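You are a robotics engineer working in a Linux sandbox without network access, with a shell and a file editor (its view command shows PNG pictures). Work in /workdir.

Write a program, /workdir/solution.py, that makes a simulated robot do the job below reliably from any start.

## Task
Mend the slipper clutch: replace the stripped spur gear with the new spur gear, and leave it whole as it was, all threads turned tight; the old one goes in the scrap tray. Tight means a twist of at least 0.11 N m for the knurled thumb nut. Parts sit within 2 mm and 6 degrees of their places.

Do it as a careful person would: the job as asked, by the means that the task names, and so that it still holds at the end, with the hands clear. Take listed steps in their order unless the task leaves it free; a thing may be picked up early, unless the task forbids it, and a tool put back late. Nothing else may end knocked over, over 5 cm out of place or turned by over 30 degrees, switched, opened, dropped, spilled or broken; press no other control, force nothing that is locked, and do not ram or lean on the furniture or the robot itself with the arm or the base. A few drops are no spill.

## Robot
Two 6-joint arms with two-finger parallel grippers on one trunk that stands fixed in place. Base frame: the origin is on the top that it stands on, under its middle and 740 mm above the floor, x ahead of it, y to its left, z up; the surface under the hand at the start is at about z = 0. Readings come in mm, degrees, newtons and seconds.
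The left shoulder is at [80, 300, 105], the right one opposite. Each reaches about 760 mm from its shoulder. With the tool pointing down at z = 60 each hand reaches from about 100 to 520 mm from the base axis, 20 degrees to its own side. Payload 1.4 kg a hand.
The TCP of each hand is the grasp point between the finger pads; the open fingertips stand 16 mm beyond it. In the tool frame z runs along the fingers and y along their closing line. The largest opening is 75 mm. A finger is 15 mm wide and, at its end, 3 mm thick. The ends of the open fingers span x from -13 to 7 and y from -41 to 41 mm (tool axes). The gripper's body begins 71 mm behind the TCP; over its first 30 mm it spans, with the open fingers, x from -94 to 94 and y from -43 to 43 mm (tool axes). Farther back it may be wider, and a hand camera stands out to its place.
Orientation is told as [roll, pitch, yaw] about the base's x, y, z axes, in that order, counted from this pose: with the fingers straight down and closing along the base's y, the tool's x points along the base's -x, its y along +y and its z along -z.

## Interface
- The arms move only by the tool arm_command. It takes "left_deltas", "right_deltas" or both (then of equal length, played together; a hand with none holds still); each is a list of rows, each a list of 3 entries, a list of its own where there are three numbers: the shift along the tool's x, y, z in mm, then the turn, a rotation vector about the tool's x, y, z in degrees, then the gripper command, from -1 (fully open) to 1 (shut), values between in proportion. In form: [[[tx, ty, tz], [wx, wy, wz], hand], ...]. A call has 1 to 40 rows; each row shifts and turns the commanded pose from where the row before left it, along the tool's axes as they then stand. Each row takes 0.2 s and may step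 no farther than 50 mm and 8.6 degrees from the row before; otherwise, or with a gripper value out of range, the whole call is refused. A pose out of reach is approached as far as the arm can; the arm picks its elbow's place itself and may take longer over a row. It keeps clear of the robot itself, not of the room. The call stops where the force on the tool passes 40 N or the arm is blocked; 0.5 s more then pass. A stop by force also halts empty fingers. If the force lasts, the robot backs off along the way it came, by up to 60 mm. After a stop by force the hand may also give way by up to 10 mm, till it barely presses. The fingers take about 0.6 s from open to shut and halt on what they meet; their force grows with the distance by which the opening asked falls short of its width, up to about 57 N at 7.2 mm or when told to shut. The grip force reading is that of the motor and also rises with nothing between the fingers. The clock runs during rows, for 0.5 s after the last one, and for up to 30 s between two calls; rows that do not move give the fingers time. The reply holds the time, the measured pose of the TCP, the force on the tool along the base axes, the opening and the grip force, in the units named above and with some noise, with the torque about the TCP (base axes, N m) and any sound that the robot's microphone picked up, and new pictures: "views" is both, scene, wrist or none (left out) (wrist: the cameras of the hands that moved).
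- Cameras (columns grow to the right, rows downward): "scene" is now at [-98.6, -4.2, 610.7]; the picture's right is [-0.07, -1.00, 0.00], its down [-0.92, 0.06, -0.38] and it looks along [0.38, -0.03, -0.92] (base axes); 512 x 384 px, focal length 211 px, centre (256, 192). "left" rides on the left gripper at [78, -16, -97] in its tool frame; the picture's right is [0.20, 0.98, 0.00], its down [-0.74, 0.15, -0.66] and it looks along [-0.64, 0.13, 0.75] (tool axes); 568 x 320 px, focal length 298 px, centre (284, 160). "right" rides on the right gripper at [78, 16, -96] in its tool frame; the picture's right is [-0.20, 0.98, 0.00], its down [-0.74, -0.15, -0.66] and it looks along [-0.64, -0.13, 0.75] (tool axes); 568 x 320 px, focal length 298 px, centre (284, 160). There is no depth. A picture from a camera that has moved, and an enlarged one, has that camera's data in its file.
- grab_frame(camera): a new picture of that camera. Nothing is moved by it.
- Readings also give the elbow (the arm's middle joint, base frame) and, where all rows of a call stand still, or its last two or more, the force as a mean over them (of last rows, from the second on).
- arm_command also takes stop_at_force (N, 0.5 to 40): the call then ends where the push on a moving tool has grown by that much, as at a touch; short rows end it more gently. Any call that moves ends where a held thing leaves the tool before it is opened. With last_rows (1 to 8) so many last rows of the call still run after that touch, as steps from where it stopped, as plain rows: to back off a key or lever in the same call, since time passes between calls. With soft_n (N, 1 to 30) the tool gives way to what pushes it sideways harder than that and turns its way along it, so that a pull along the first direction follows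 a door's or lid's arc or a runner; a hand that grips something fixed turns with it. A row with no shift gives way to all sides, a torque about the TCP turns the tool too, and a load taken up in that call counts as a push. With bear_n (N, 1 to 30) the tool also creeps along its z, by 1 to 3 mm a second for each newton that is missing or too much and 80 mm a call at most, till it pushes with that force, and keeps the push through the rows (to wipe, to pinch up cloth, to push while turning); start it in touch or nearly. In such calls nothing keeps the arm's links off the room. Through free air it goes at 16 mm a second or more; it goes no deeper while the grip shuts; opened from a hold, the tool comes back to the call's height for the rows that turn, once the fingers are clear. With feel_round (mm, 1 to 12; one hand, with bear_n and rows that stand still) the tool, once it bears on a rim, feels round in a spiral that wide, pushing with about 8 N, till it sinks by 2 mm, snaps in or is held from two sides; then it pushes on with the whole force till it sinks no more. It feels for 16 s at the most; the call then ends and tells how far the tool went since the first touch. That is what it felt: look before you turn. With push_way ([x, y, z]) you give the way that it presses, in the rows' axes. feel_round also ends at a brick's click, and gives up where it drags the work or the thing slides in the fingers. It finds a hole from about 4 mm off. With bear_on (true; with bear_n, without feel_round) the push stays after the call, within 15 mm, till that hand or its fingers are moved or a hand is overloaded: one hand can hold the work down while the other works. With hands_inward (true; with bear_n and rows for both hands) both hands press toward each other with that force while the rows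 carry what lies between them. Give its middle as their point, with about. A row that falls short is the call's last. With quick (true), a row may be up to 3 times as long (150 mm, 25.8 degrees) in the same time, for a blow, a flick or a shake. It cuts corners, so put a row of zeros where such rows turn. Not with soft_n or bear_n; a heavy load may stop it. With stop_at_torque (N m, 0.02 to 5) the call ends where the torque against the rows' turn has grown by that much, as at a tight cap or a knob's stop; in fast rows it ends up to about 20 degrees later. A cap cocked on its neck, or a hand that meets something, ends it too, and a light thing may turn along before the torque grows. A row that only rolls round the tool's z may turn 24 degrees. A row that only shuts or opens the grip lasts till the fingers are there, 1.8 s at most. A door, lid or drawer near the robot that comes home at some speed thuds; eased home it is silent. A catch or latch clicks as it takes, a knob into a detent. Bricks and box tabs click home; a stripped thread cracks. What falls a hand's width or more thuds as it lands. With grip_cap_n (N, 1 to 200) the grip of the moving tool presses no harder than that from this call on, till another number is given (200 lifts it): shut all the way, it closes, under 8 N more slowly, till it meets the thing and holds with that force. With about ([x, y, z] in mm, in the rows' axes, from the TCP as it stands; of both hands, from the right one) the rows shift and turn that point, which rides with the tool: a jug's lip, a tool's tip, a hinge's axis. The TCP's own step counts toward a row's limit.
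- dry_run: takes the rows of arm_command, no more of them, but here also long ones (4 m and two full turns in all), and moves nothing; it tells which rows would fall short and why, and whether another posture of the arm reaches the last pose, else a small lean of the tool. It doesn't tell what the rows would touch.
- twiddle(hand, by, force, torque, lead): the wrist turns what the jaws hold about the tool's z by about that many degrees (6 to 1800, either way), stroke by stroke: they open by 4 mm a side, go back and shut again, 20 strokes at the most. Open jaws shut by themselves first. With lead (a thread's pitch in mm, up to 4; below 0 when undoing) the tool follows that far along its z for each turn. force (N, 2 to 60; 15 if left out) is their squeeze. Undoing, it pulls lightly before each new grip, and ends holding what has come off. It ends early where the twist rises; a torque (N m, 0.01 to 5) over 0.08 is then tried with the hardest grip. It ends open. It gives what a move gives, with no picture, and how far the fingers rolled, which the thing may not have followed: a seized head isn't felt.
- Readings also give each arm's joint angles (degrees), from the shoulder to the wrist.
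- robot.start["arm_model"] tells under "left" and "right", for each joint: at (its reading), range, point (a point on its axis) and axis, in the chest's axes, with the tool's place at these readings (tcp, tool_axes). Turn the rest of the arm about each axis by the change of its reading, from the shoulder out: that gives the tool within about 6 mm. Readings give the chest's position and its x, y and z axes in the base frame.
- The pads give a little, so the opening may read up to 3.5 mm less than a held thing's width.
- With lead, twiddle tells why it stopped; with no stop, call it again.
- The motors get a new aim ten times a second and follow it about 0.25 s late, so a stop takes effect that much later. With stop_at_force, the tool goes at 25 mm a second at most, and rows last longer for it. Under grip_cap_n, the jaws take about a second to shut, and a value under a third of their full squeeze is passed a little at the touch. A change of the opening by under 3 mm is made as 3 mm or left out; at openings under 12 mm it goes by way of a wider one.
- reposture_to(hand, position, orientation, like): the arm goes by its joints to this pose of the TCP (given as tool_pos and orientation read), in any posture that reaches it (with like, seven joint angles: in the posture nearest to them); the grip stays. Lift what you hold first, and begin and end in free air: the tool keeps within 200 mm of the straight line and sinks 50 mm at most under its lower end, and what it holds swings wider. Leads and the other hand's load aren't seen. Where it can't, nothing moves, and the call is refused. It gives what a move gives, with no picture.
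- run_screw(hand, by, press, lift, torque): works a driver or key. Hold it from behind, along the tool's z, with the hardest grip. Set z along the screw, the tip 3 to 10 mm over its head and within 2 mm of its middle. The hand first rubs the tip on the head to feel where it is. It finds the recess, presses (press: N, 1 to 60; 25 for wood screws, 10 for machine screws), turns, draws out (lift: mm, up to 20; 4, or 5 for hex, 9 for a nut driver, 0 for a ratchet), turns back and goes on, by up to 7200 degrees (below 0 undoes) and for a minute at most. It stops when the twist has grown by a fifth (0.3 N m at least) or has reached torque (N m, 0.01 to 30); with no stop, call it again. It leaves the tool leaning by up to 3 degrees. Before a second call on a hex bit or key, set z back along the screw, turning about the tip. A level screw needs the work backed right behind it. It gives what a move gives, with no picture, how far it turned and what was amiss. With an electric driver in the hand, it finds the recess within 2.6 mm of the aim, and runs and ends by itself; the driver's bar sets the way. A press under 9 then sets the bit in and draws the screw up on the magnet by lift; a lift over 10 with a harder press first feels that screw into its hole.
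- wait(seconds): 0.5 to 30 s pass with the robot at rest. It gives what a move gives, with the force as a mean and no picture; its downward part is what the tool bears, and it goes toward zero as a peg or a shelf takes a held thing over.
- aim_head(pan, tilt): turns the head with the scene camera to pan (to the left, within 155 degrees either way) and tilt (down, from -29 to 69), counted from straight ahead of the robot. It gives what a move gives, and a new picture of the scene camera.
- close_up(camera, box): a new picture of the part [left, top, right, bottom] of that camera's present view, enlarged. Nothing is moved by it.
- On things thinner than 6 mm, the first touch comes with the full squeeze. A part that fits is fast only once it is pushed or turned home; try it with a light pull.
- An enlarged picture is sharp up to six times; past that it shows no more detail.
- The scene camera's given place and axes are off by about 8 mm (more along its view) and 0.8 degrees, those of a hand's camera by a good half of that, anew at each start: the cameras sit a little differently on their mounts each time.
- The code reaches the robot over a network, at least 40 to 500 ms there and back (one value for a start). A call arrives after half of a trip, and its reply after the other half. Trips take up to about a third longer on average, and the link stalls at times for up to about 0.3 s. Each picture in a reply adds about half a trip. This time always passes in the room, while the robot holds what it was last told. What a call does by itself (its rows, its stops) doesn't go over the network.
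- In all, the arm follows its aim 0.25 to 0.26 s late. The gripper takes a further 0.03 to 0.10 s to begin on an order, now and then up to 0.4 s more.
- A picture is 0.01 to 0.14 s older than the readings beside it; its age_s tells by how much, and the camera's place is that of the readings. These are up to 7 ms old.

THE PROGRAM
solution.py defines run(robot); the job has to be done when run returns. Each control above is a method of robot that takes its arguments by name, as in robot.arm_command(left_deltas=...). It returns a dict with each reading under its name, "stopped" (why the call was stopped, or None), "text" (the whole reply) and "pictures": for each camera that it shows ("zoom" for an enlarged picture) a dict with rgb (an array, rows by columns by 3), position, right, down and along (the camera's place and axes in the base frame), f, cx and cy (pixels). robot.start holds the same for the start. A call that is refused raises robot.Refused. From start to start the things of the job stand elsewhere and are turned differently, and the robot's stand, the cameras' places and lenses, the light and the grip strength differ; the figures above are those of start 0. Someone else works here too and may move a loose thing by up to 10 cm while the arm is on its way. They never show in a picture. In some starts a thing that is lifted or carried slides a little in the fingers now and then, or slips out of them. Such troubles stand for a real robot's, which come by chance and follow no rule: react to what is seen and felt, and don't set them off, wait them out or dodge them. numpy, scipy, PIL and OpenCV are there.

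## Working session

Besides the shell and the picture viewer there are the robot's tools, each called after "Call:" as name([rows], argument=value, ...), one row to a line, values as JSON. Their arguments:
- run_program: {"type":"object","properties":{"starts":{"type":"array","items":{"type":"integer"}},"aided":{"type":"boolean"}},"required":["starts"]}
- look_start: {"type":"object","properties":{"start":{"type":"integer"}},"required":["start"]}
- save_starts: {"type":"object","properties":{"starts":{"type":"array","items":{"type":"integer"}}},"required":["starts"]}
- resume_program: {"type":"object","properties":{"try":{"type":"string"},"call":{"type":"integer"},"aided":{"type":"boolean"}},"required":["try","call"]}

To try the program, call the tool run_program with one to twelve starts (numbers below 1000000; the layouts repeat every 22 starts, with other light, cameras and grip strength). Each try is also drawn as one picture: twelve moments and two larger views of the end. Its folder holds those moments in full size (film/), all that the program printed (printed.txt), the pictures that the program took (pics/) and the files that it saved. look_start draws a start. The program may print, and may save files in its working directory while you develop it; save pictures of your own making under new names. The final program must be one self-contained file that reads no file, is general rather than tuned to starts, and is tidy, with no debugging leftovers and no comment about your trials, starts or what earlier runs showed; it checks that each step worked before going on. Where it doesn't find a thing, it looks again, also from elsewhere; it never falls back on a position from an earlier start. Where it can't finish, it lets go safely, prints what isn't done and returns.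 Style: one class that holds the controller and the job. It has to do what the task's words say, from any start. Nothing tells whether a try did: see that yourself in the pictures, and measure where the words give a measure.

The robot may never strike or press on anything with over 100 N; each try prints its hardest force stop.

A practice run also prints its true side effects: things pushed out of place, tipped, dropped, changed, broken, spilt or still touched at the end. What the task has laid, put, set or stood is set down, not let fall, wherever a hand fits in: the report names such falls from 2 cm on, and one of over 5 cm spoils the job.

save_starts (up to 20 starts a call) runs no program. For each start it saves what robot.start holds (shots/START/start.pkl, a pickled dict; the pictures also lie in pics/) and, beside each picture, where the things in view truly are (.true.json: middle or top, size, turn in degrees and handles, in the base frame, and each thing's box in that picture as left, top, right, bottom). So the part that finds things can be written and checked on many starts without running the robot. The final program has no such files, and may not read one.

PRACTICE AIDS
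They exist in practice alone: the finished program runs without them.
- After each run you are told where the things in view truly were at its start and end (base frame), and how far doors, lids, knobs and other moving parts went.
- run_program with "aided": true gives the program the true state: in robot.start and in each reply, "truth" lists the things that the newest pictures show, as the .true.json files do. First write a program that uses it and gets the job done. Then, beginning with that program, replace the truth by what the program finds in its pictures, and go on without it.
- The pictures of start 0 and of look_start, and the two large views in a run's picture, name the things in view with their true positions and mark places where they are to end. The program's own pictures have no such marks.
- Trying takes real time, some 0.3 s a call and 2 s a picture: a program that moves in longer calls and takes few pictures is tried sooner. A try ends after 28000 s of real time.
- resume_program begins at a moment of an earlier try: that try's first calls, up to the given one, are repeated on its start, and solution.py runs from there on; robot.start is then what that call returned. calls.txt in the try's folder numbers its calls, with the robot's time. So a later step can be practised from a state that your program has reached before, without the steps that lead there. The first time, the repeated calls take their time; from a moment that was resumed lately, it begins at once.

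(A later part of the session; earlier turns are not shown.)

View /workdir/tmp/m0.png

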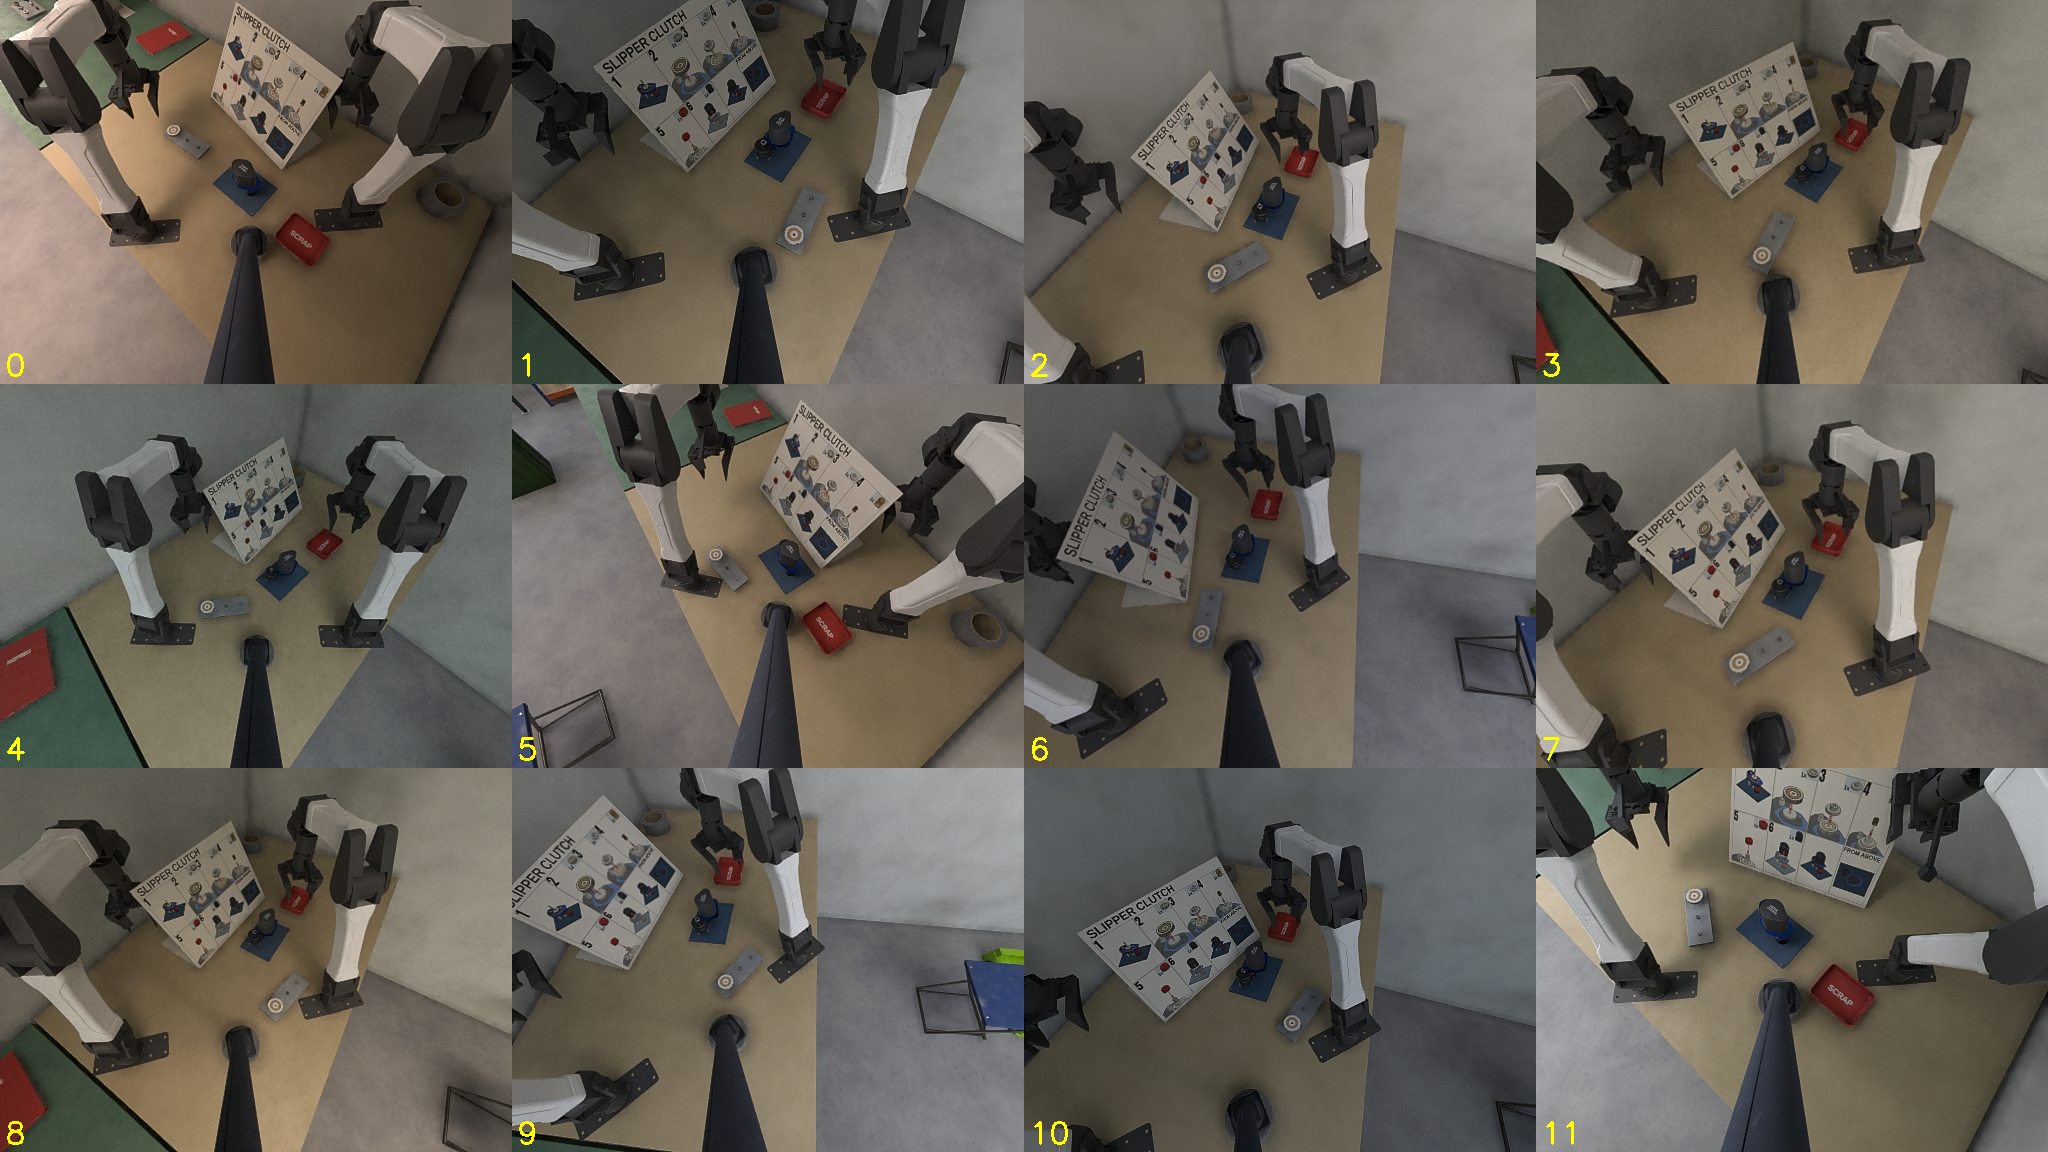

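View /workdir/tmp/m1.png

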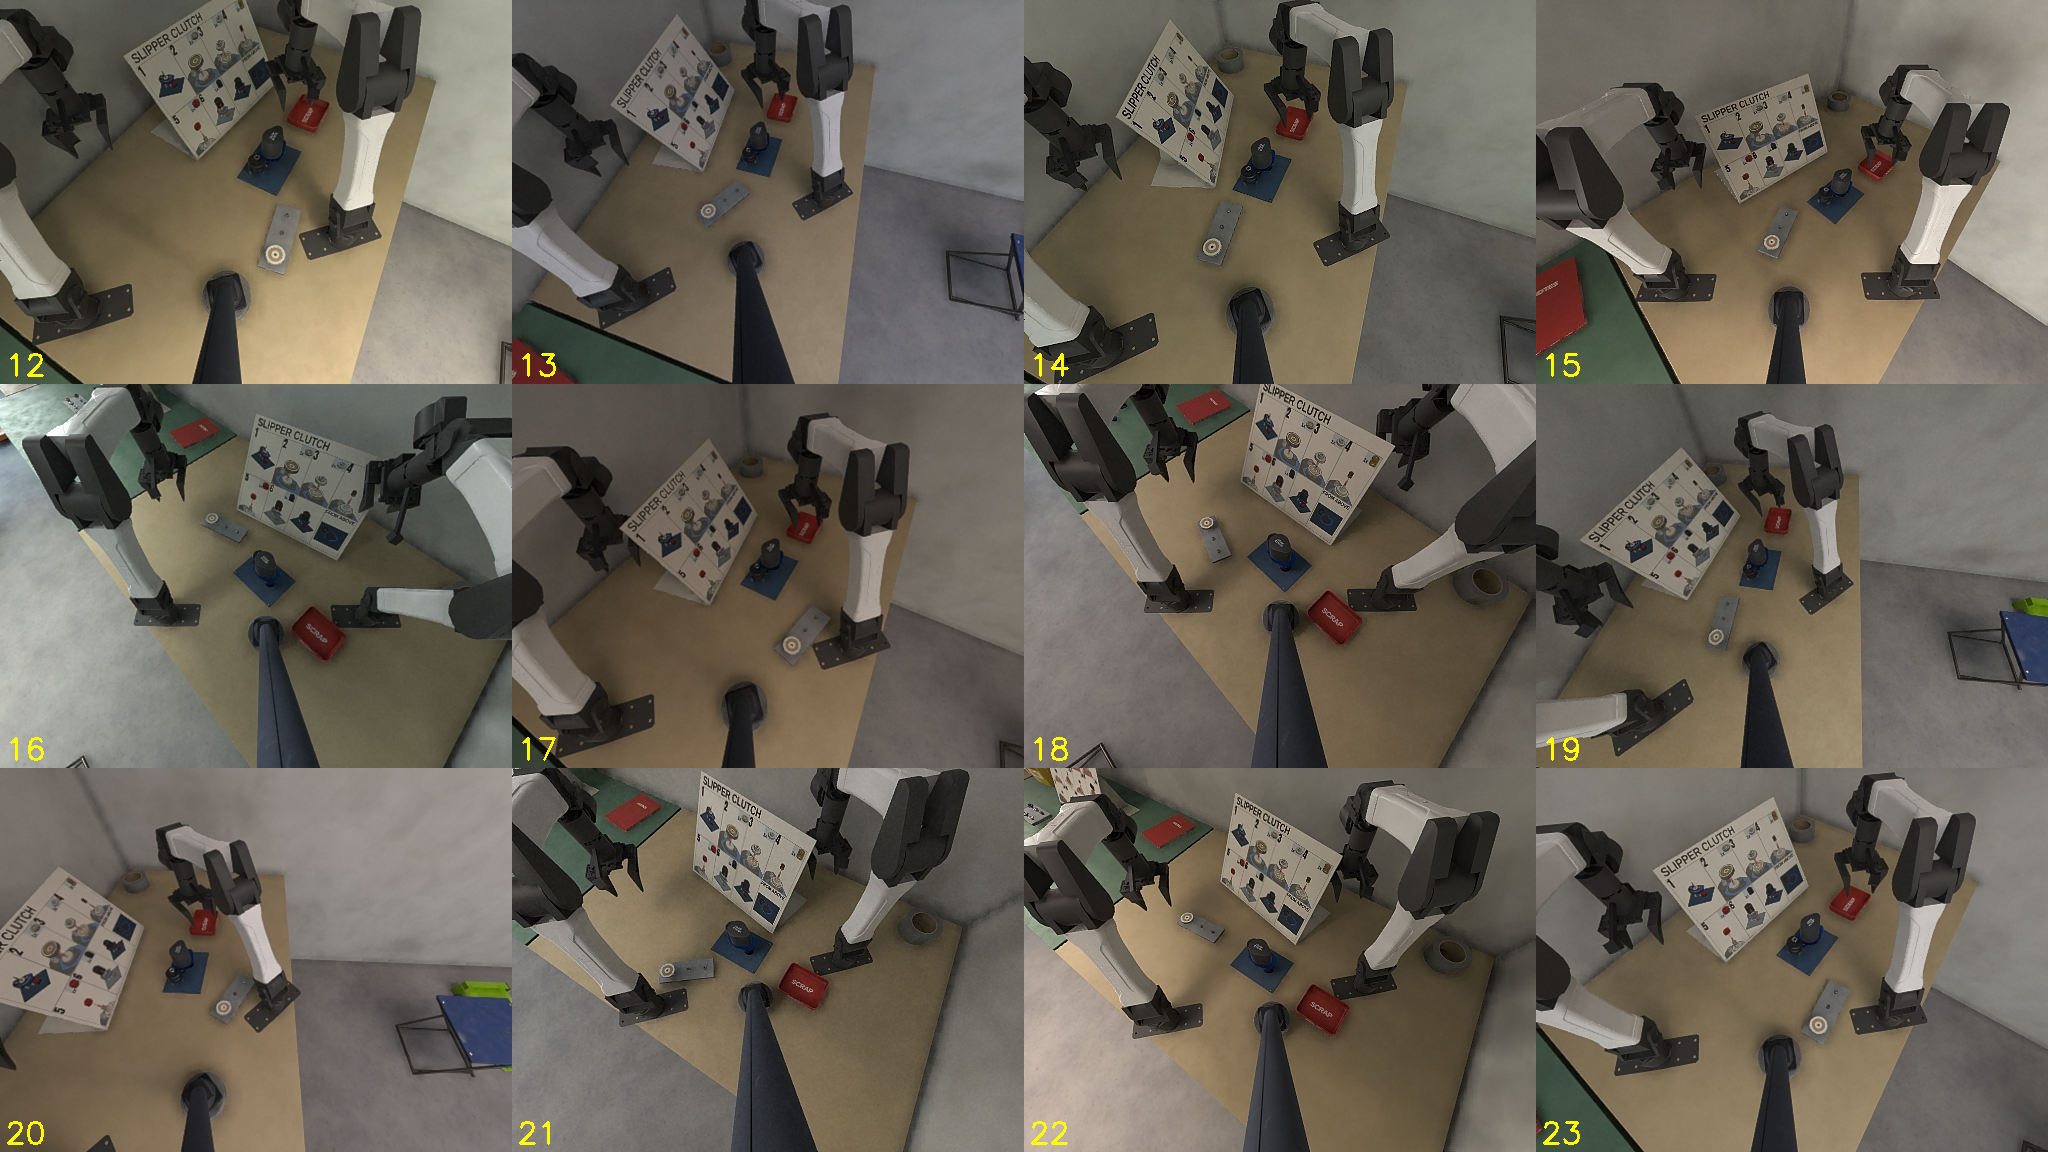

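```bash
cd /workdir; cat > solution.py <<'EOF'
import numpy as np, cv2, pickle
def run(robot):
    def save(n,r):
        for c,p in r['pictures'].items():
            print(n,c,p['rgb'].shape,p['f'],p['cx'],p['cy'])
            cv2.imwrite(f'{n}_{c}.png',p['rgb'][:,:,::-1])
    print(robot.start.get('truth'))
    print([m for m in dir(robot) if not m.startswith('_')])
    t={x['name']:x for x in robot.start['truth'] if 'box' in x} if isinstance(robot.start['truth'],list) else None
    print(t)
    r=robot.close_up(camera='scene',box=[85,0,270,175]); save('leaf',r); print(r['text'])
    r=robot.close_up(camera='scene',box=[85,20,180,115]); save('leaf1',r)
    r=robot.close_up(camera='scene',box=[150,0,250,90]); save('leaf2',r)
    r=robot.close_up(camera='scene',box=[130,85,225,175]); save('leaf3',r)
    r=robot.close_up(camera='scene',box=[190,40,270,130]); save('leaf4',r)
    r=robot.close_up(camera='scene',box=[220,105,320,185]); save('cl',r)
    r=robot.close_up(camera='scene',box=[245,180,345,260]); save('peg',r)
    print(r.keys(), r.get('truth'))
EOF
```

```text
(no output)
```

Call:
run_program(starts=[1], aided=true)

```text
start 1: the program ran to its end; ended at 1 s after 7 calls; force stops 0; side effects: none; picture: runs/003_start1/film.png
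truly, at the start (base frame, mm): new spur gear middle [60.0, -106.0, 24.0], turned -39.0 degrees; gear cover middle [320.0, -136.0, 92.0], turned -45.0 degrees; scrap tray top [467.0, -311.0, 4.0], turned -45.0 degrees; scrap tray middle [467.0, -311.0, 13.0], turned -45.0 degrees; leaflet middle [509.0, 35.0, 133.0], turned -48.0 degrees; peg block middle [101.0, -139.0, 13.0], turned -39.0 degrees
truly, at the end (base frame, mm): new spur gear middle [60.0, -106.0, 24.0], turned -39.0 degrees; gear cover middle [320.0, -136.0, 92.0], turned -45.0 degrees; scrap tray top [467.0, -311.0, 4.0], turned -45.0 degrees; scrap tray middle [467.0, -311.0, 13.0], turned -45.0 degrees; leaflet middle [509.0, 35.0, 133.0], turned -48.0 degrees; peg block middle [101.0, -139.0, 13.0], turned -39.0 degrees
[{'name': 'new spur gear', 'centre': [60.0, -106.0, 24.0], 'size': [43.0, 43.0, 8.0], 'yaw': -39.0, 'tilt': 0, 'foot_top_z': [20.0, 28.0]}, {'name': 'gear cover', 'centre': [320.0, -136.0, 92.0], 'size': [68.0, 53.0, 58.0], 'yaw': -45.0, 'tilt': 0, 'foot_top_z': [63.0, 121.0]}, {'name': 'scrap tray', 'top': [467.0, -311.0, 4.0], 'size': [124.0, 94.0], 'yaw': -45.0}, {'name': 'scrap tray', 'centre': [467.0, -311.0, 13.0], 'size': [130.0, 100.0, 25.0], 'yaw': -45.0, 'tilt': 0, 'foot_top_z': [0.0, 25.0]}, {'name': 'leaflet', 'centre': [509.0, 35.0, 133.0], 'size': [420.0, 193.0, 265.0], 'yaw': -48.0, 'tilt': 0, 'foot_top_z': [0.0, 265.0]}, {'name': 'peg block', 'centre': [101.0, -139.0, 13.0], 'size': [170.0, 64.0, 25.0], 'yaw': -39.0, 'tilt': 0, 'foot_top_z': [0.0, 25.0]}]
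['Refused', 'start']
{}
leaf zoom (384, 512, 3) 561.4 428.3 421.3
2.19 times; it has an f, cx and cy of its own
leaf1 zoom (384, 512, 3) 1034.2 755.2 695.2
leaf2 zoom (384, 512, 3) 1091.6 494.9 819.2
leaf3 zoom (384, 512, 3) 1091.6 590.9 456.5
leaf4 zoom (384, 512, 3) 1091.6 366.9 648.5
cl zoom (384, 512, 3) 1228.1 188.8 417.6
peg zoom (384, 512, 3) 1228.1 68.8 57.6
dict_keys(['stopped', 'text', '4.80 times; it has an f, cx and cy of its own', 'truth', 'pictures']) [{'name': 'new spur gear', 'centre': [60.0, -106.0, 24.0], 'size': [43.0, 43.0, 8.0], 'yaw': -39.0, 'tilt': 0, 'foot_top_z': [20.0, 28.0]}, {'name': 'gear cover', 'centre': [320.0, -136.0, 92.0], 'size': [68.0, 53.0, 58.0], 'yaw': -45.0, 'tilt': 0, 'foot_top_z': [63.0, 121.0]}, {'name': 'scrap tray', 'top': [467.0, -311.0, 4.0], 'size': [124.0, 94.0], 'yaw': -45.0}, {'name': 'scrap tray', 'centre': [467.0, -311.0, 13.0], 'size': [130.0, 100.0, 25.0], 'yaw': -45.0, 'tilt': 0, 'foot_top_z': [0.0, 25.0]}, {'name': 'leaflet', 'centre': [509.0, 35.0, 133.0], 'size': [420.0, 193.0, 265.0], 'yaw': -48.0, 'tilt': 0, 'foot_top_z': [0.0, 265.0]}, {'name': 'peg block', 'centre': [101.0, -139.0, 13.0], 'size': [170.0, 64.0, 25.0], 'yaw': -39.0, 'tilt': 0, 'foot_top_z': [0.0, 25.0]}]
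```

```bash
cd /workdir; ls -R runs/003_start1; cat runs/003_start1/calls.txt; cd runs/003_start1; python3 -c "
import cv2,numpy as np
a=[cv2.imread(f'{n}_zoom.png') for n in ['leaf1','leaf2','leaf3','leaf4','cl','peg']]
cv2.imwrite('/workdir/tmp/a.png',cv2.convertScaleAbs(np.vstack([np.hstack(a[:3]),np.hstack(a[3:])]),alpha=1.6))"
```

```text
runs/003_start1:
calls.txt
cl_zoom.png
film
film.png
leaf1_zoom.png
leaf2_zoom.png
leaf3_zoom.png
leaf4_zoom.png
leaf_zoom.png
peg_zoom.png
pics
printed.txt
solution.py

runs/003_start1/film:
00_0s.png
01_0s.png
02_0s.png
03_0s.png
04_0s.png
05_0s.png
06_1s.png
07_1s.png
08_1s.png
09_1s.png
10_1s.png
11_1s.png

runs/003_start1/pics:
000_left.json
000_left.png
000_right.json
000_right.png
000_scene.json
000_scene.png
001_zoom.json
001_zoom.png
002_zoom.json
002_zoom.png
003_zoom.json
003_zoom.png
004_zoom.json
004_zoom.png
005_zoom.json
005_zoom.png
006_zoom.json
006_zoom.png
007_zoom.json
007_zoom.png
1 0.1 s close_up
2 0.2 s close_up
3 0.4 s close_up
4 0.5 s close_up
5 0.7 s close_up
6 0.8 s close_up
7 0.9 s close_up
```

View /workdir/tmp/a.png

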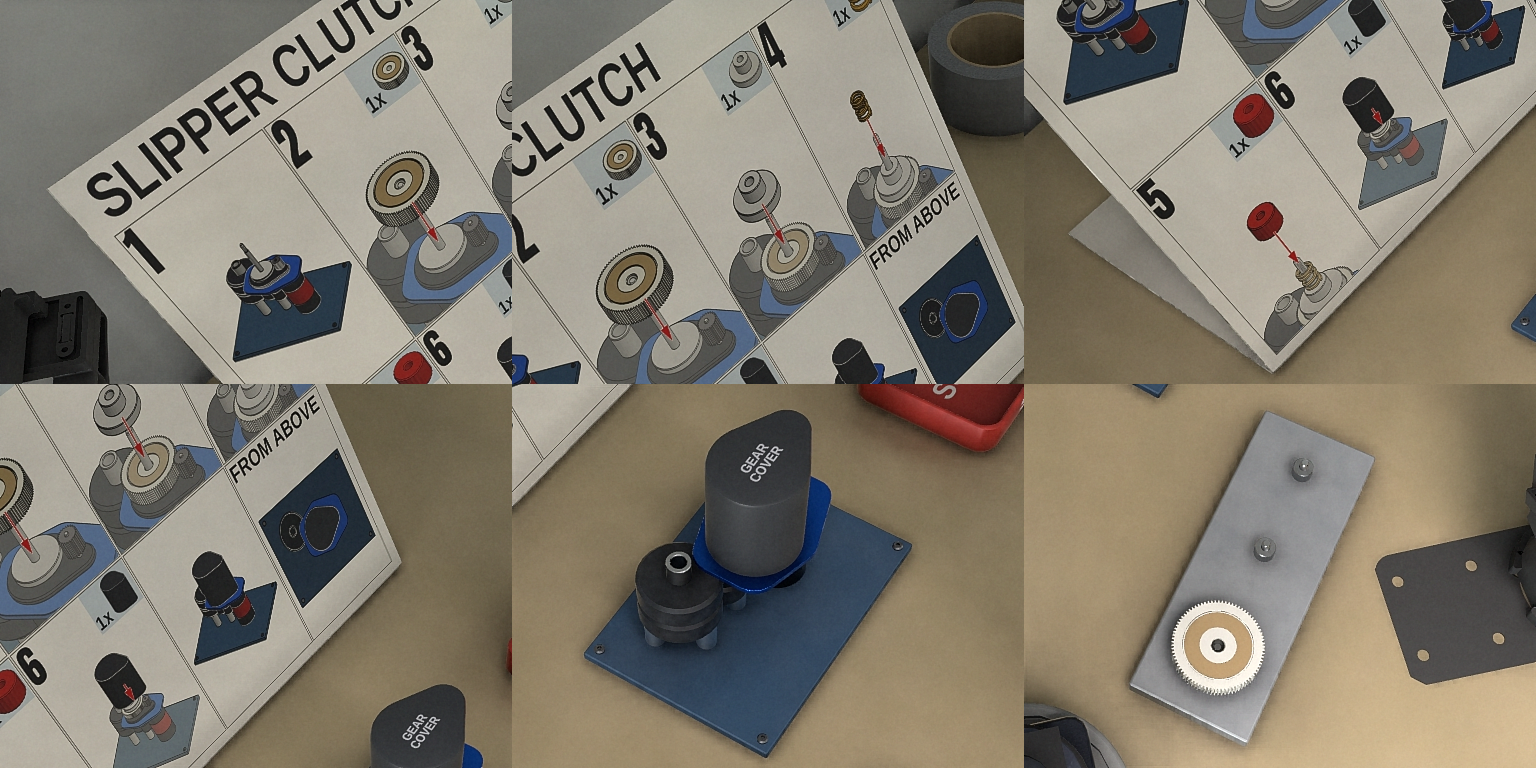

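```bash
cd /workdir; cat > lib0.py <<'EOF'
import numpy as np, cv2, pickle
from scipy.spatial.transform import Rotation as Rot
R0=np.diag([-1.,1,-1])
def ori2R(o): return Rot.from_euler('xyz',o,degrees=True).as_matrix()@R0
def R2ori(R): return Rot.from_matrix(R@R0).as_euler('xyz',degrees=True)
class Dev:
    def __init__(s,robot):
        s.r=robot; s.last=robot.start; s.g={'left':-1,'right':-1}; s.log=[]
    def pose(s,h): return np.array(s.last[h+'_tool_pos']),ori2R(s.last[h+'_orientation'])
    def show(s,h,tag=''):
        l=s.last
        print(tag,'t',l['clock'],l[h+'_tool_pos'],l[h+'_orientation'],'F',l[h+'_ft_force'],'T',l[h+'_ft_torque'],'w',l[h+'_gripper_width'],l[h+'_finger_force'],l[h+'_joint angles'],l['stopped'])
    def rows(s,h,rows,**k):
        s.last=s.r.arm_command(**{h+'_deltas':rows},**k); return s.last
    def goto(s,h,p,R,g=None,step=30,rs=7,hold=0,**k):
        if g is not None: s.g[h]=g
        p0,Ra=s.pose(h); p=np.array(p,float)
        w=Rot.from_matrix(Ra.T@R).as_rotvec(degrees=True)
        n=int(max(1,np.ceil(np.linalg.norm(p-p0)/step),np.ceil(np.linalg.norm(w)/rs)))
        rows=[];Rc=Ra
        for i in range(n):
            rows.append([(Rc.T@(p-p0)/n).tolist(),(w/n).tolist(),s.g[h]]); Rc=Rc@Rot.from_rotvec(w/n,degrees=True).as_matrix()
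        rows+=[[[0,0,0],[0,0,0],s.g[h]]]*hold
        return s.rows(h,rows,**k)
    def snap(s,name,cam,box=None):
        r=s.r.grab_frame(camera=cam) if box is None else s.r.close_up(camera=cam,box=box)
        p=list(r['pictures'].values())[0]
        cv2.imwrite(name+'.png',p['rgb'][:,:,::-1])
        pickle.dump(dict(pic=p,last={k:v for k,v in s.last.items() if k!='pictures'},truth=r.get('truth')),open(name+'.pkl','wb'))
        return r
EOF
cat lib0.py > solution.py; cat >> solution.py <<'EOF'
def run(robot):
    d=Dev(robot); h='right'
    d.show(h)
    Z=[[0,0,0],[0,0,0],-1]
    r=d.rows(h,[Z]*3); print(r['text'])
    for i in range(3): d.rows(h,[Z]*3); d.show(h,'zero')
    for i in range(6): d.rows(h,[[[0,0,-2],[0,0,0],-1]]); d.show(h,'up2')
    for i in range(6): d.rows(h,[[[0,1,0],[0,0,0],-1]]); d.show(h,'y1')
    for i in range(6): d.rows(h,[[[0,-1,0],[0,0,0],-1]]); d.show(h,'y-1')
    for i in range(6): d.rows(h,[[[1,0,0],[0,0,0],-1]]); d.show(h,'x1')
    for i in range(6): d.rows(h,[[[-1,0,0],[0,0,0],-1]]); d.show(h,'x-1')
    for i in range(6): d.rows(h,[[[0,0,1],[0,0,0],-1]]); d.show(h,'dn1')
    d.goto(h,[360,-280,190],ori2R([0,0,0])); d.show(h)
    for k in range(3):
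        d.goto(h,[300,-160,170],ori2R([0,0,45])); d.show(h)
    d.snap('a','right'); d.snap('as','scene')
    print(robot.dry_run(right_deltas=[[[0,0,-400],[0,0,0],-1]])['text'])
    for k in range(2):
        d.goto(h,[270,-190,130],ori2R([0,0,45])); d.show(h)
    d.snap('b','right')
    d.snap('bz','right',[190,0,380,107])
    for k in range(2):
        d.goto(h,[290,-220,100],ori2R([0,-20,45])); d.show(h)
    d.snap('c','right')
    robot.aim_head(pan=3,tilt=40)
    d.snap('ls','scene')
EOF
```

```text
(no output)
```

Call:
run_program(starts=[1], aided=true)

```text
start 1: the program ran to its end; ended at 44 s after 56 calls; force stops 0; side effects: none; picture: runs/004_start1/film.png
truly, at the start (base frame, mm): new spur gear middle [60.0, -106.0, 24.0], turned -39.0 degrees; gear cover middle [320.0, -136.0, 92.0], turned -45.0 degrees; scrap tray top [467.0, -311.0, 4.0], turned -45.0 degrees; scrap tray middle [467.0, -311.0, 13.0], turned -45.0 degrees; leaflet middle [509.0, 35.0, 133.0], turned -48.0 degrees; peg block middle [101.0, -139.0, 13.0], turned -39.0 degrees
truly, at the end (base frame, mm): gear cover middle [320.0, -136.0, 92.0], turned -45.0 degrees; scrap tray top [467.0, -311.0, 4.0], turned -45.0 degrees; scrap tray middle [467.0, -311.0, 13.0], turned -45.0 degrees; peg block middle [101.0, -139.0, 13.0], turned -39.0 degrees; leaflet middle [509.0, 35.0, 133.0], turned -48.0 degrees
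[-2.5, -0.2, -1.1] T [0.03, 0.0, 0.0] w 75.0 0.1 [0.3, 25.1, 0.0, 69.5, 85.0, 89.8, 0.4] None
x-1 t 28.4 [398.7, -297.6, 143.2] [0.2, -0.4, -0.1] F [-0.4, 0.3, -0.4] T [-0.03, -0.01, -0.02] w 75.0 0.0 [0.3, 25.1, 0.0, 69.5, 84.9, 89.8, 0.4] None
dn1 t 29.2 [398.5, -297.6, 142.0] [0.2, -0.2, -0.1] F [0.6, 0.5, 1.7] T [0.0, -0.01, -0.01] w 75.0 0.1 [0.3, 25.1, 0.0, 69.9, 84.7, 89.8, 0.4] None
dn1 t 30.0 [398.4, -297.6, 142.0] [0.2, -0.2, -0.1] F [-0.4, 0.1, 0.7] T [-0.01, 0.05, 0.0] w 75.0 0.0 [0.3, 25.1, 0.0, 69.9, 84.8, 89.8, 0.4] None
dn1 t 30.8 [398.0, -297.4, 139.7] [0.2, -0.1, -0.1] F [1.2, -0.1, 0.3] T [-0.02, 0.0, -0.03] w 75.0 0.1 [0.3, 25.1, 0.0, 70.5, 84.4, 89.8, 0.4] None
dn1 t 31.6 [398.7, -297.7, 138.7] [0.2, -0.2, -0.2] F [0.7, 0.3, 0.9] T [-0.02, -0.02, 0.01] w 75.0 0.1 [0.3, 25.1, 0.0, 70.6, 84.1, 89.8, 0.4] None
dn1 t 32.4 [398.2, -297.8, 137.6] [0.2, -0.1, -0.2] F [1.5, 0.0, 0.1] T [0.04, -0.01, 0.02] w 75.0 0.0 [0.3, 25.1, 0.0, 71.0, 83.9, 89.8, 0.4] None
dn1 t 33.2 [398.0, -297.5, 136.1] [0.2, -0.1, -0.2] F [1.9, 0.5, 1.1] T [0.0, 0.02, -0.04] w 75.0 0.1 [0.3, 25.0, 0.0, 71.4, 83.5, 89.8, 0.4] None
 t 34.2 [379.8, -287.5, 162.1] [0.2, -0.3, 0.0] F [2.6, 0.3, 1.0] T [0.03, 0.0, 0.02] w 75.0 0.2 [1.9, 21.3, 0.0, 70.6, 87.8, 89.8, 1.9] None
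 t 36.2 [299.3, -163.1, 170.3] [-0.1, -0.2, 44.9] F [1.3, 1.7, 1.1] T [0.01, -0.01, -0.03] w 75.0 0.0 [31.9, 10.8, 0.0, 82.5, 86.6, 90.0, -13.1] None
 t 36.9 [300.2, -160.3, 169.9] [-0.1, -0.3, 45.1] F [-1.5, -1.4, -1.3] T [-0.01, 0.02, 0.01] w 75.0 0.1 [32.2, 11.2, 0.0, 81.9, 86.6, 90.0, -12.9] None
 t 37.7 [299.8, -159.3, 169.9] [0.0, 0.3, 45.2] F [-2.1, -0.6, -0.7] T [0.01, -0.01, 0.02] w 75.0 0.1 [32.4, 11.8, 0.0, 81.3, 87.2, 90.0, -12.7] None
right hand would fall short: row 1 (row 1: joint 4 at its end (1 is at the shoulder); short by 398.0 mm and 0.0 degrees; no clear posture reaches the last pose from here)
 t 39.2 [269.5, -190.3, 129.6] [0.1, 0.5, 45.0] F [1.1, 1.9, 0.9] T [-0.03, 0.05, 0.03] w 75.0 0.1 [30.3, 1.9, 0.0, 101.7, 76.9, 90.1, -14.7] None
 t 40.0 [269.5, -190.1, 129.6] [0.0, 0.1, 45.0] F [-1.3, -0.9, 0.0] T [-0.04, 0.03, 0.02] w 75.0 0.0 [30.4, 1.5, 0.0, 102.1, 76.5, 90.1, -14.6] None
 t 41.6 [290.9, -219.5, 100.5] [-0.1, -20.2, 44.8] F [1.2, 1.8, 1.6] T [-0.05, 0.01, -0.06] w 75.0 0.0 [17.5, -14.2, 0.0, 122.2, 53.8, 80.9, -25.9] None
 t 42.4 [289.5, -220.5, 99.5] [-0.1, -20.2, 44.8] F [0.7, 1.9, -1.2] T [0.0, 0.04, -0.03] w 75.0 0.0 [17.4, -14.5, 0.0, 122.7, 53.7, 81.0, -25.9] None
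```

```bash
cd /workdir/runs/004_start1; head -52 printed.txt | cut -c1-140; python3 -c "
import cv2,numpy as np
a=[cv2.resize(cv2.imread(f'{n}.png'),(568,320)) for n in ['a','b','bz','c']]
cv2.imwrite('/workdir/tmp/a.png',cv2.convertScaleAbs(np.vstack([np.hstack(a[:2]),np.hstack(a[2:])]),alpha=1.6))"
```

```text
 t 0.0 [399.0, -298.0, 130.9] [0.2, -0.3, -0.1] F [-0.5, 0.6, 0.5] T [0.0, -0.01, 0.01] w 75.0 0.0 [0.2, 24.9, 0.0, 72.8, 82.1, 89.8, 0.3] N
clock: 1.2
left_tool_pos: [306.5, 297.9, 139.9]
left_orientation: [-0.2, 0.2, 0.1]
left_ft_force: [0.7, -0.2, 0.7]
left_mean force: [0.0, -0.14, -0.11]
left_ft_torque: [-0.01, -0.01, 0.05]
left_gripper_width: 75.0
left_finger_force: 0.0
left_joint angles: [0.3, 4.2, 0.0, 96.9, 79.1, 89.8, 0.4]
left_elbow: [99.0, 300.0, 368.2]
right_tool_pos: [399.0, -297.9, 130.9]
right_orientation: [0.2, -0.3, -0.1]
right_ft_force: [-0.7, 0.2, -0.1]
right_mean force: [0.03, -0.02, -0.1]
right_ft_torque: [0.0, 0.0, 0.04]
right_gripper_width: 75.0
right_finger_force: 0.0
right_joint angles: [0.2, 24.9, 0.0, 72.8, 82.1, 89.8, 0.3]
right_elbow: [191.1, -298.9, 344.9]
right joints allow a turn about the tool's z of: [120.0, -120.0]
chest position: [-0.2, -0.1, 105.1]
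chest axes: [[1.0, 0.0, 0.0], [0.0, 1.0, 0.0], [0.0, 0.0, 1.0]]
head pan, tilt: [-11.7, 64.8]
zero t 2.4 [399.0, -297.9, 130.9] [0.2, -0.3, -0.1] F [-0.2, 0.4, -0.4] T [0.01, 0.02, -0.01] w 75.0 0.1 [0.2, 24.9, 0.0, 72.8, 82.1, 89.8, 
zero t 3.6 [399.0, -297.9, 130.9] [0.2, -0.3, -0.1] F [-0.2, 0.2, -0.3] T [0.0, 0.0, -0.01] w 75.0 0.1 [0.2, 24.9, 0.0, 72.8, 82.1, 89.8, 0.
zero t 4.8 [399.0, -297.9, 130.9] [0.2, -0.3, -0.1] F [-0.3, -0.2, 0.5] T [-0.02, -0.03, 0.01] w 75.0 0.0 [0.2, 24.9, 0.0, 72.8, 82.1, 89.8,
up2 t 5.5 [399.1, -297.9, 133.2] [0.2, -0.4, -0.1] F [-2.4, 1.0, -1.2] T [0.01, -0.05, -0.04] w 75.0 0.0 [0.2, 24.9, 0.0, 72.3, 82.5, 89.8, 
up2 t 6.3 [398.7, -297.6, 134.4] [0.2, -0.2, -0.1] F [0.2, 0.4, 0.5] T [-0.02, 0.01, 0.01] w 75.0 0.0 [0.2, 24.9, 0.0, 71.9, 82.9, 89.8, 0.3
up2 t 7.1 [398.8, -297.8, 137.7] [0.2, -0.4, -0.1] F [-3.1, -0.5, -2.3] T [-0.02, -0.03, 0.01] w 75.0 0.0 [0.2, 24.9, 0.0, 71.1, 83.6, 89.8,
up2 t 7.9 [399.3, -298.1, 139.2] [0.2, -0.4, -0.1] F [-3.5, 0.2, -1.4] T [-0.02, 0.02, 0.01] w 75.0 0.1 [0.2, 25.1, 0.0, 70.6, 84.0, 89.8, 0
up2 t 8.7 [399.9, -297.9, 141.1] [0.2, -0.4, -0.1] F [-2.4, 0.5, -2.1] T [0.0, -0.02, 0.02] w 75.0 0.0 [0.2, 25.3, 0.0, 69.8, 84.5, 89.8, 0.
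up2 t 9.4 [399.2, -298.1, 143.3] [0.2, -0.4, -0.1] F [-2.0, 0.2, -0.2] T [0.04, -0.02, 0.0] w 75.0 0.0 [0.2, 25.3, 0.0, 69.3, 85.0, 89.8, 0.
y1 t 10.2 [399.1, -297.0, 143.1] [0.2, -0.3, 0.0] F [0.4, -0.8, 0.8] T [0.0, -0.04, -0.01] w 75.0 0.1 [0.3, 25.3, 0.0, 69.4, 85.0, 89.8, 0.4
y1 t 11.0 [398.9, -296.5, 142.9] [0.2, -0.3, 0.0] F [1.4, -0.7, 0.0] T [0.02, -0.01, 0.01] w 75.0 0.0 [0.5, 25.2, 0.0, 69.5, 85.0, 89.8, 0.5
y1 t 11.9 [398.7, -295.9, 142.8] [0.2, -0.2, 0.0] F [-2.1, -0.4, -1.4] T [-0.04, -0.01, 0.0] w 75.0 0.0 [0.5, 25.3, 0.0, 69.5, 85.0, 89.8, 0
y1 t 12.7 [398.5, -294.5, 142.6] [0.2, -0.2, 0.0] F [-3.9, -0.6, -1.9] T [0.0, 0.03, 0.01] w 75.0 0.1 [0.7, 25.2, 0.0, 69.6, 85.0, 89.8, 0.7
y1 t 13.5 [398.5, -293.6, 142.8] [0.2, -0.2, 0.0] F [-0.7, 0.5, -0.7] T [0.0, -0.02, 0.04] w 75.0 0.0 [0.9, 25.2, 0.0, 69.6, 85.0, 89.8, 0.9
y1 t 14.3 [398.7, -292.0, 142.8] [0.2, -0.2, 0.0] F [-2.1, 0.3, -1.1] T [0.0, -0.04, 0.02] w 75.0 0.1 [1.1, 25.2, 0.0, 69.6, 85.0, 89.8, 1.2
y-1 t 15.1 [398.5, -292.6, 142.6] [0.2, -0.2, -0.1] F [-3.1, 0.1, -1.2] T [0.02, 0.0, 0.0] w 75.0 0.0 [1.0, 25.2, 0.0, 69.5, 85.0, 89.8, 1.1
y-1 t 15.9 [398.8, -293.3, 143.0] [0.2, -0.3, -0.2] F [1.2, -0.1, -0.6] T [0.0, -0.01, -0.04] w 75.0 0.1 [0.9, 25.2, 0.0, 69.5, 85.0, 89.8, 
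y-1 t 16.7 [398.7, -294.4, 142.9] [0.2, -0.3, -0.2] F [0.7, 0.0, 0.7] T [-0.02, 0.01, -0.01] w 75.0 0.1 [0.7, 25.2, 0.0, 69.5, 85.0, 89.8, 1
y-1 t 17.4 [398.7, -295.4, 142.9] [0.2, -0.3, -0.2] F [0.8, 0.1, 0.4] T [0.03, 0.02, -0.03] w 75.0 0.1 [0.6, 25.2, 0.0, 69.5, 85.0, 89.8, 0.
y-1 t 18.2 [398.7, -295.9, 142.9] [0.2, -0.3, -0.2] F [0.9, 1.0, -0.2] T [-0.03, -0.04, 0.02] w 75.0 0.1 [0.5, 25.2, 0.0, 69.6, 85.0, 89.8, 
y-1 t 19.0 [398.4, -297.9, 142.8] [0.2, -0.2, -0.2] F [1.1, 0.1, 0.5] T [-0.01, 0.02, -0.01] w 75.0 0.0 [0.2, 25.2, 0.0, 69.6, 85.0, 89.8, 0
x1 t 19.8 [397.5, -297.6, 142.2] [0.2, -0.1, -0.2] F [2.9, -0.2, 0.8] T [-0.01, 0.03, 0.02] w 75.0 0.0 [0.3, 25.0, 0.0, 69.9, 84.9, 89.8, 0.
x1 t 20.6 [397.3, -297.5, 142.3] [0.2, -0.1, -0.2] F [1.2, 0.3, 0.6] T [-0.04, 0.03, 0.04] w 75.0 0.2 [0.3, 25.0, 0.0, 69.9, 85.0, 89.8, 0.4
x1 t 21.4 [395.3, -297.7, 142.7] [0.2, -0.1, -0.2] F [3.3, 0.0, 1.3] T [-0.03, 0.06, -0.04] w 75.0 0.0 [0.2, 24.6, 0.0, 70.6, 84.8, 89.8, 0.
x1 t 22.2 [394.8, -297.6, 142.5] [0.2, 0.0, -0.2] F [2.4, -0.2, -1.5] T [-0.02, 0.02, -0.02] w 75.0 0.1 [0.3, 24.4, 0.0, 70.8, 84.7, 89.8, 0
x1 t 22.9 [393.7, -297.4, 142.7] [0.2, -0.1, -0.1] F [3.8, 0.9, 1.7] T [-0.05, 0.03, 0.01] w 75.0 0.1 [0.3, 24.1, 0.0, 71.2, 84.6, 89.8, 0.4
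x1 t 23.7 [393.4, -297.4, 143.0] [0.2, -0.1, -0.1] F [0.3, 0.2, 0.3] T [0.01, -0.02, 0.0] w 75.0 0.0 [0.3, 24.0, 0.0, 71.2, 84.6, 89.8, 0.4]
x-1 t 24.5 [394.0, -297.6, 143.0] [0.2, -0.2, -0.2] F [-1.3, 0.2, -1.4] T [-0.03, -0.03, 0.03] w 75.0 0.0 [0.3, 24.1, 0.0, 71.1, 84.6, 89.8,
```

View /workdir/tmp/a.png

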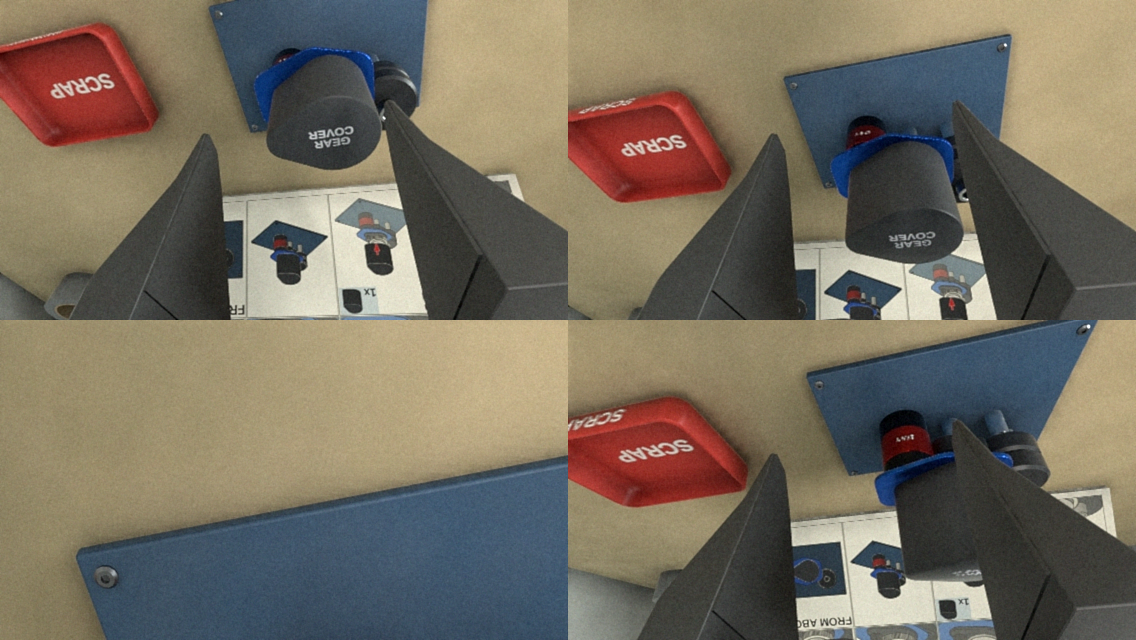

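View /workdir/runs/004_start1/film.png

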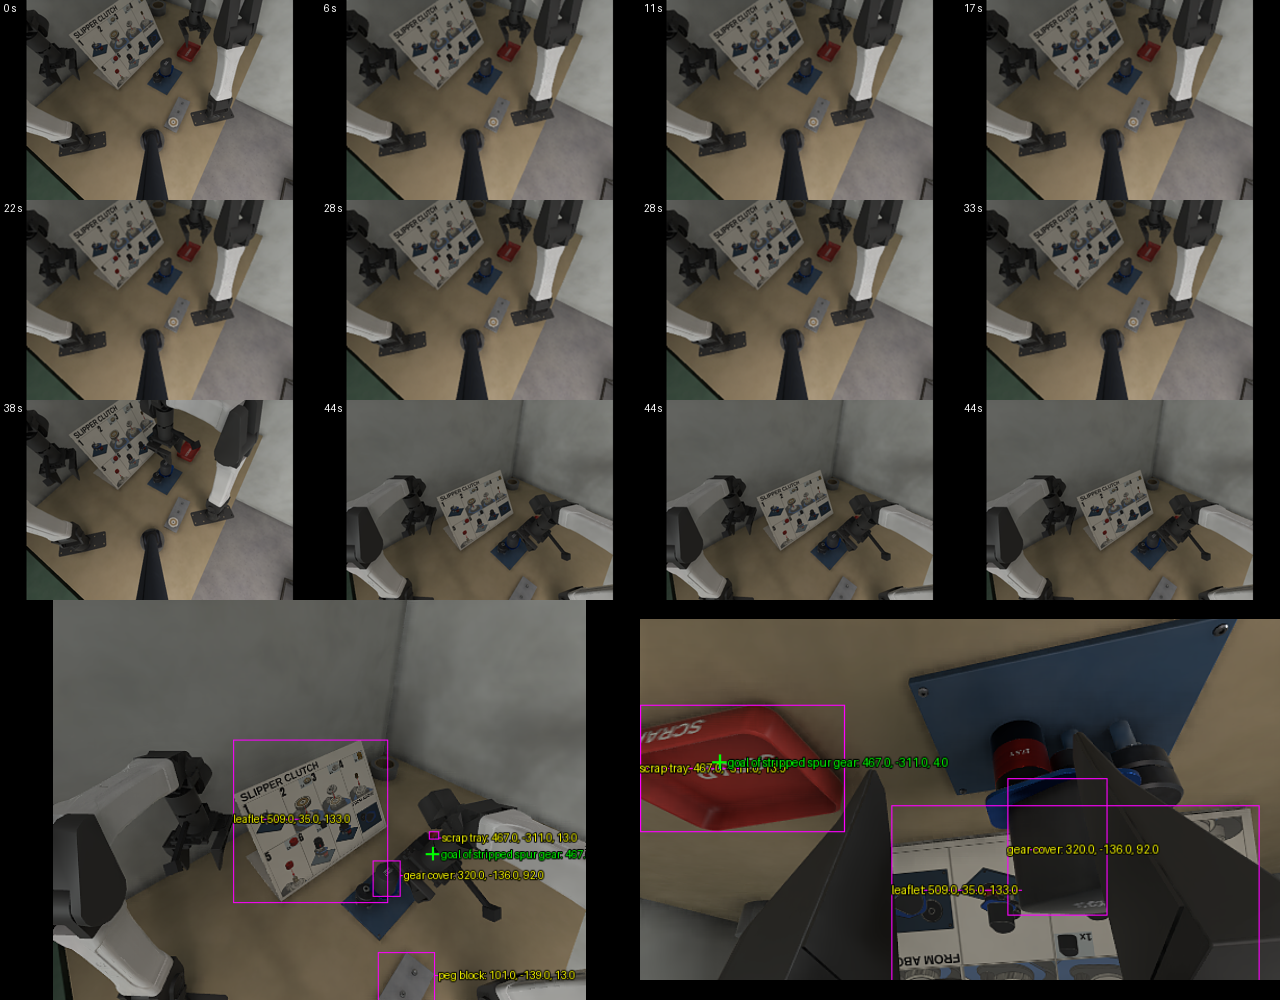

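```bash
cd /workdir; cat > kin.py <<'EOF'
import numpy as np, pickle
from scipy.spatial.transform import Rotation as Rot
from lib0 import *
class Kin:
    def __init__(s,m,chest):
        idx=[0,1,3,4,5,6]
        s.at=np.array(m['at'])[idx]; s.ax=np.array(m['axis'])[idx]; s.ax/=np.linalg.norm(s.ax,axis=1)[:,None]
        s.pt=np.array(m['point'])[idx]+chest; s.rng=np.array(m['range'])[idx]
        s.tcp=np.array(m['tcp'])+chest; s.R=Rot.from_matrix(np.array(m['tool_axes']).T).as_matrix()
    def fk(s,q):
        R=np.eye(3);t=np.zeros(3);A=[];P=[]
        for a,p,d in zip(s.ax,s.pt,q-s.at):
            A.append(R@a);P.append(R@p+t)
            Rj=Rot.from_rotvec(a*d,degrees=True).as_matrix()
            t=t+R@(p-Rj@p);R=R@Rj
        return R@s.tcp+t,R@s.R,np.array(A),np.array(P)
    def ik(s,p,R,q=None):
        q=s.at.copy() if q is None else q.copy()
        for i in range(60):
            pc,Rc,A,P=s.fk(q)
            e=np.r_[p-pc,200*Rot.from_matrix(R@Rc.T).as_rotvec()]
            if np.linalg.norm(e)<0.05: break
            J=np.vstack([np.cross(A,pc-P).T,200*A.T])
            dq=np.degrees(np.linalg.solve(J.T@J+20*np.eye(6),J.T@e))
            q+=dq*min(1,15/np.abs(dq).max())
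        return q,np.linalg.norm(e)
if __name__=='__main__':
    d=pickle.load(open('shots/1/start.pkl','rb'))
    K={h:Kin(d['arm_model'][h],np.array([0,0,105.])) for h in ['left','right']}
    np.set_printoptions(precision=1,suppress=True,linewidth=150)
    k=K['right']
    print(k.fk(np.array([17.4, -14.5, 122.7, 53.7, 81.0, -25.9]))[0])
    for r in range(60,560,30):
        zs=[]
        for z in range(0,260,4):
            q,e=k.ik(np.array([60+r,-300,z]),ori2R([0,0,0]))
            if e<1 and (q>k.rng[:,0]).all() and (q<k.rng[:,1]).all(): zs.append(z)
        print(r,(min(zs),max(zs)) if zs else None, k.ik(np.array([60+r,-300,30]),ori2R([0,0,0]))[0])
    import json
    c=json.load(open('runs/003_start1/pics/006_zoom.json'))
    def bp(c,u,v,z):
        d=np.array(c['along'])+np.array(c['right'])*(u-c['cx'])/c['f']+np.array(c['down'])*(v-c['cy'])/c['f']
        return np.array(c['position'])+d*(z-c['position'][2])/d[2]
    P=[bp(c,u-512,v-384,5) for u,v in [(585,655),(767,752),(912,545),(600,650),(762,738),(897,546)]]
    print(np.array(P)); print([np.linalg.norm(P[i]-P[i+1]) for i in (0,1,3,4)], (P[0]+P[2])/2)
EOF
python3 kin.py
```

```text
[ 289.5 -220.7   99.5]
60 (0, 120) [  0.  -38.6 151.7  66.9  90.    0. ]
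90 (0, 144) [  0.  -29.4 148.1  61.4  90.    0. ]
120 (0, 156) [  0.  -21.1 143.6  57.5  90.    0. ]
150 (0, 168) [  0.  -13.4 138.4  54.9  90.    0. ]
180 (0, 176) [  0.   -6.3 132.7  53.6  90.    0. ]
210 (0, 176) [  0.    0.4 126.4  53.2  90.    0. ]
240 (0, 176) [  0.    6.8 119.6  53.6  90.    0. ]
270 (0, 172) [  0.   12.9 112.2  54.8  90.    0. ]
300 (0, 168) [  0.   19.1 104.2  56.7  90.    0. ]
330 (0, 156) [ 0.  25.3 95.4 59.3 90.   0. ]
360 (0, 140) [ 0.  31.7 85.6 62.6 90.   0. ]
390 (0, 120) [ 0.  38.7 74.4 66.9 90.   0. ]
420 (0, 88) [ 0.  46.7 60.6 72.7 90.   0. ]
450 (0, 48) [ 0.  57.5 40.8 81.6 90.   0. ]
480 None [ 0.  70.3 16.7 92.5 90.   0. ]
510 None [ 0.  71.8 14.7 90.7 90.   0. ]
540 None [ 0.  72.6 13.4 86.8 90.   0. ]
[[ 290.5  -24.9    5. ]
 [ 207.2 -114.     5. ]
 [ 327.4 -232.3    5. ]
 [ 292.1  -34.     5. ]
 [ 216.4 -113.3    5. ]
 [ 328.6 -223.1    5. ]]
[np.float64(122.00772552409978), np.float64(168.6517291971556), np.float64(109.61683381794451), np.float64(157.02405434551508)] [ 309.  -128.6    5. ]
```

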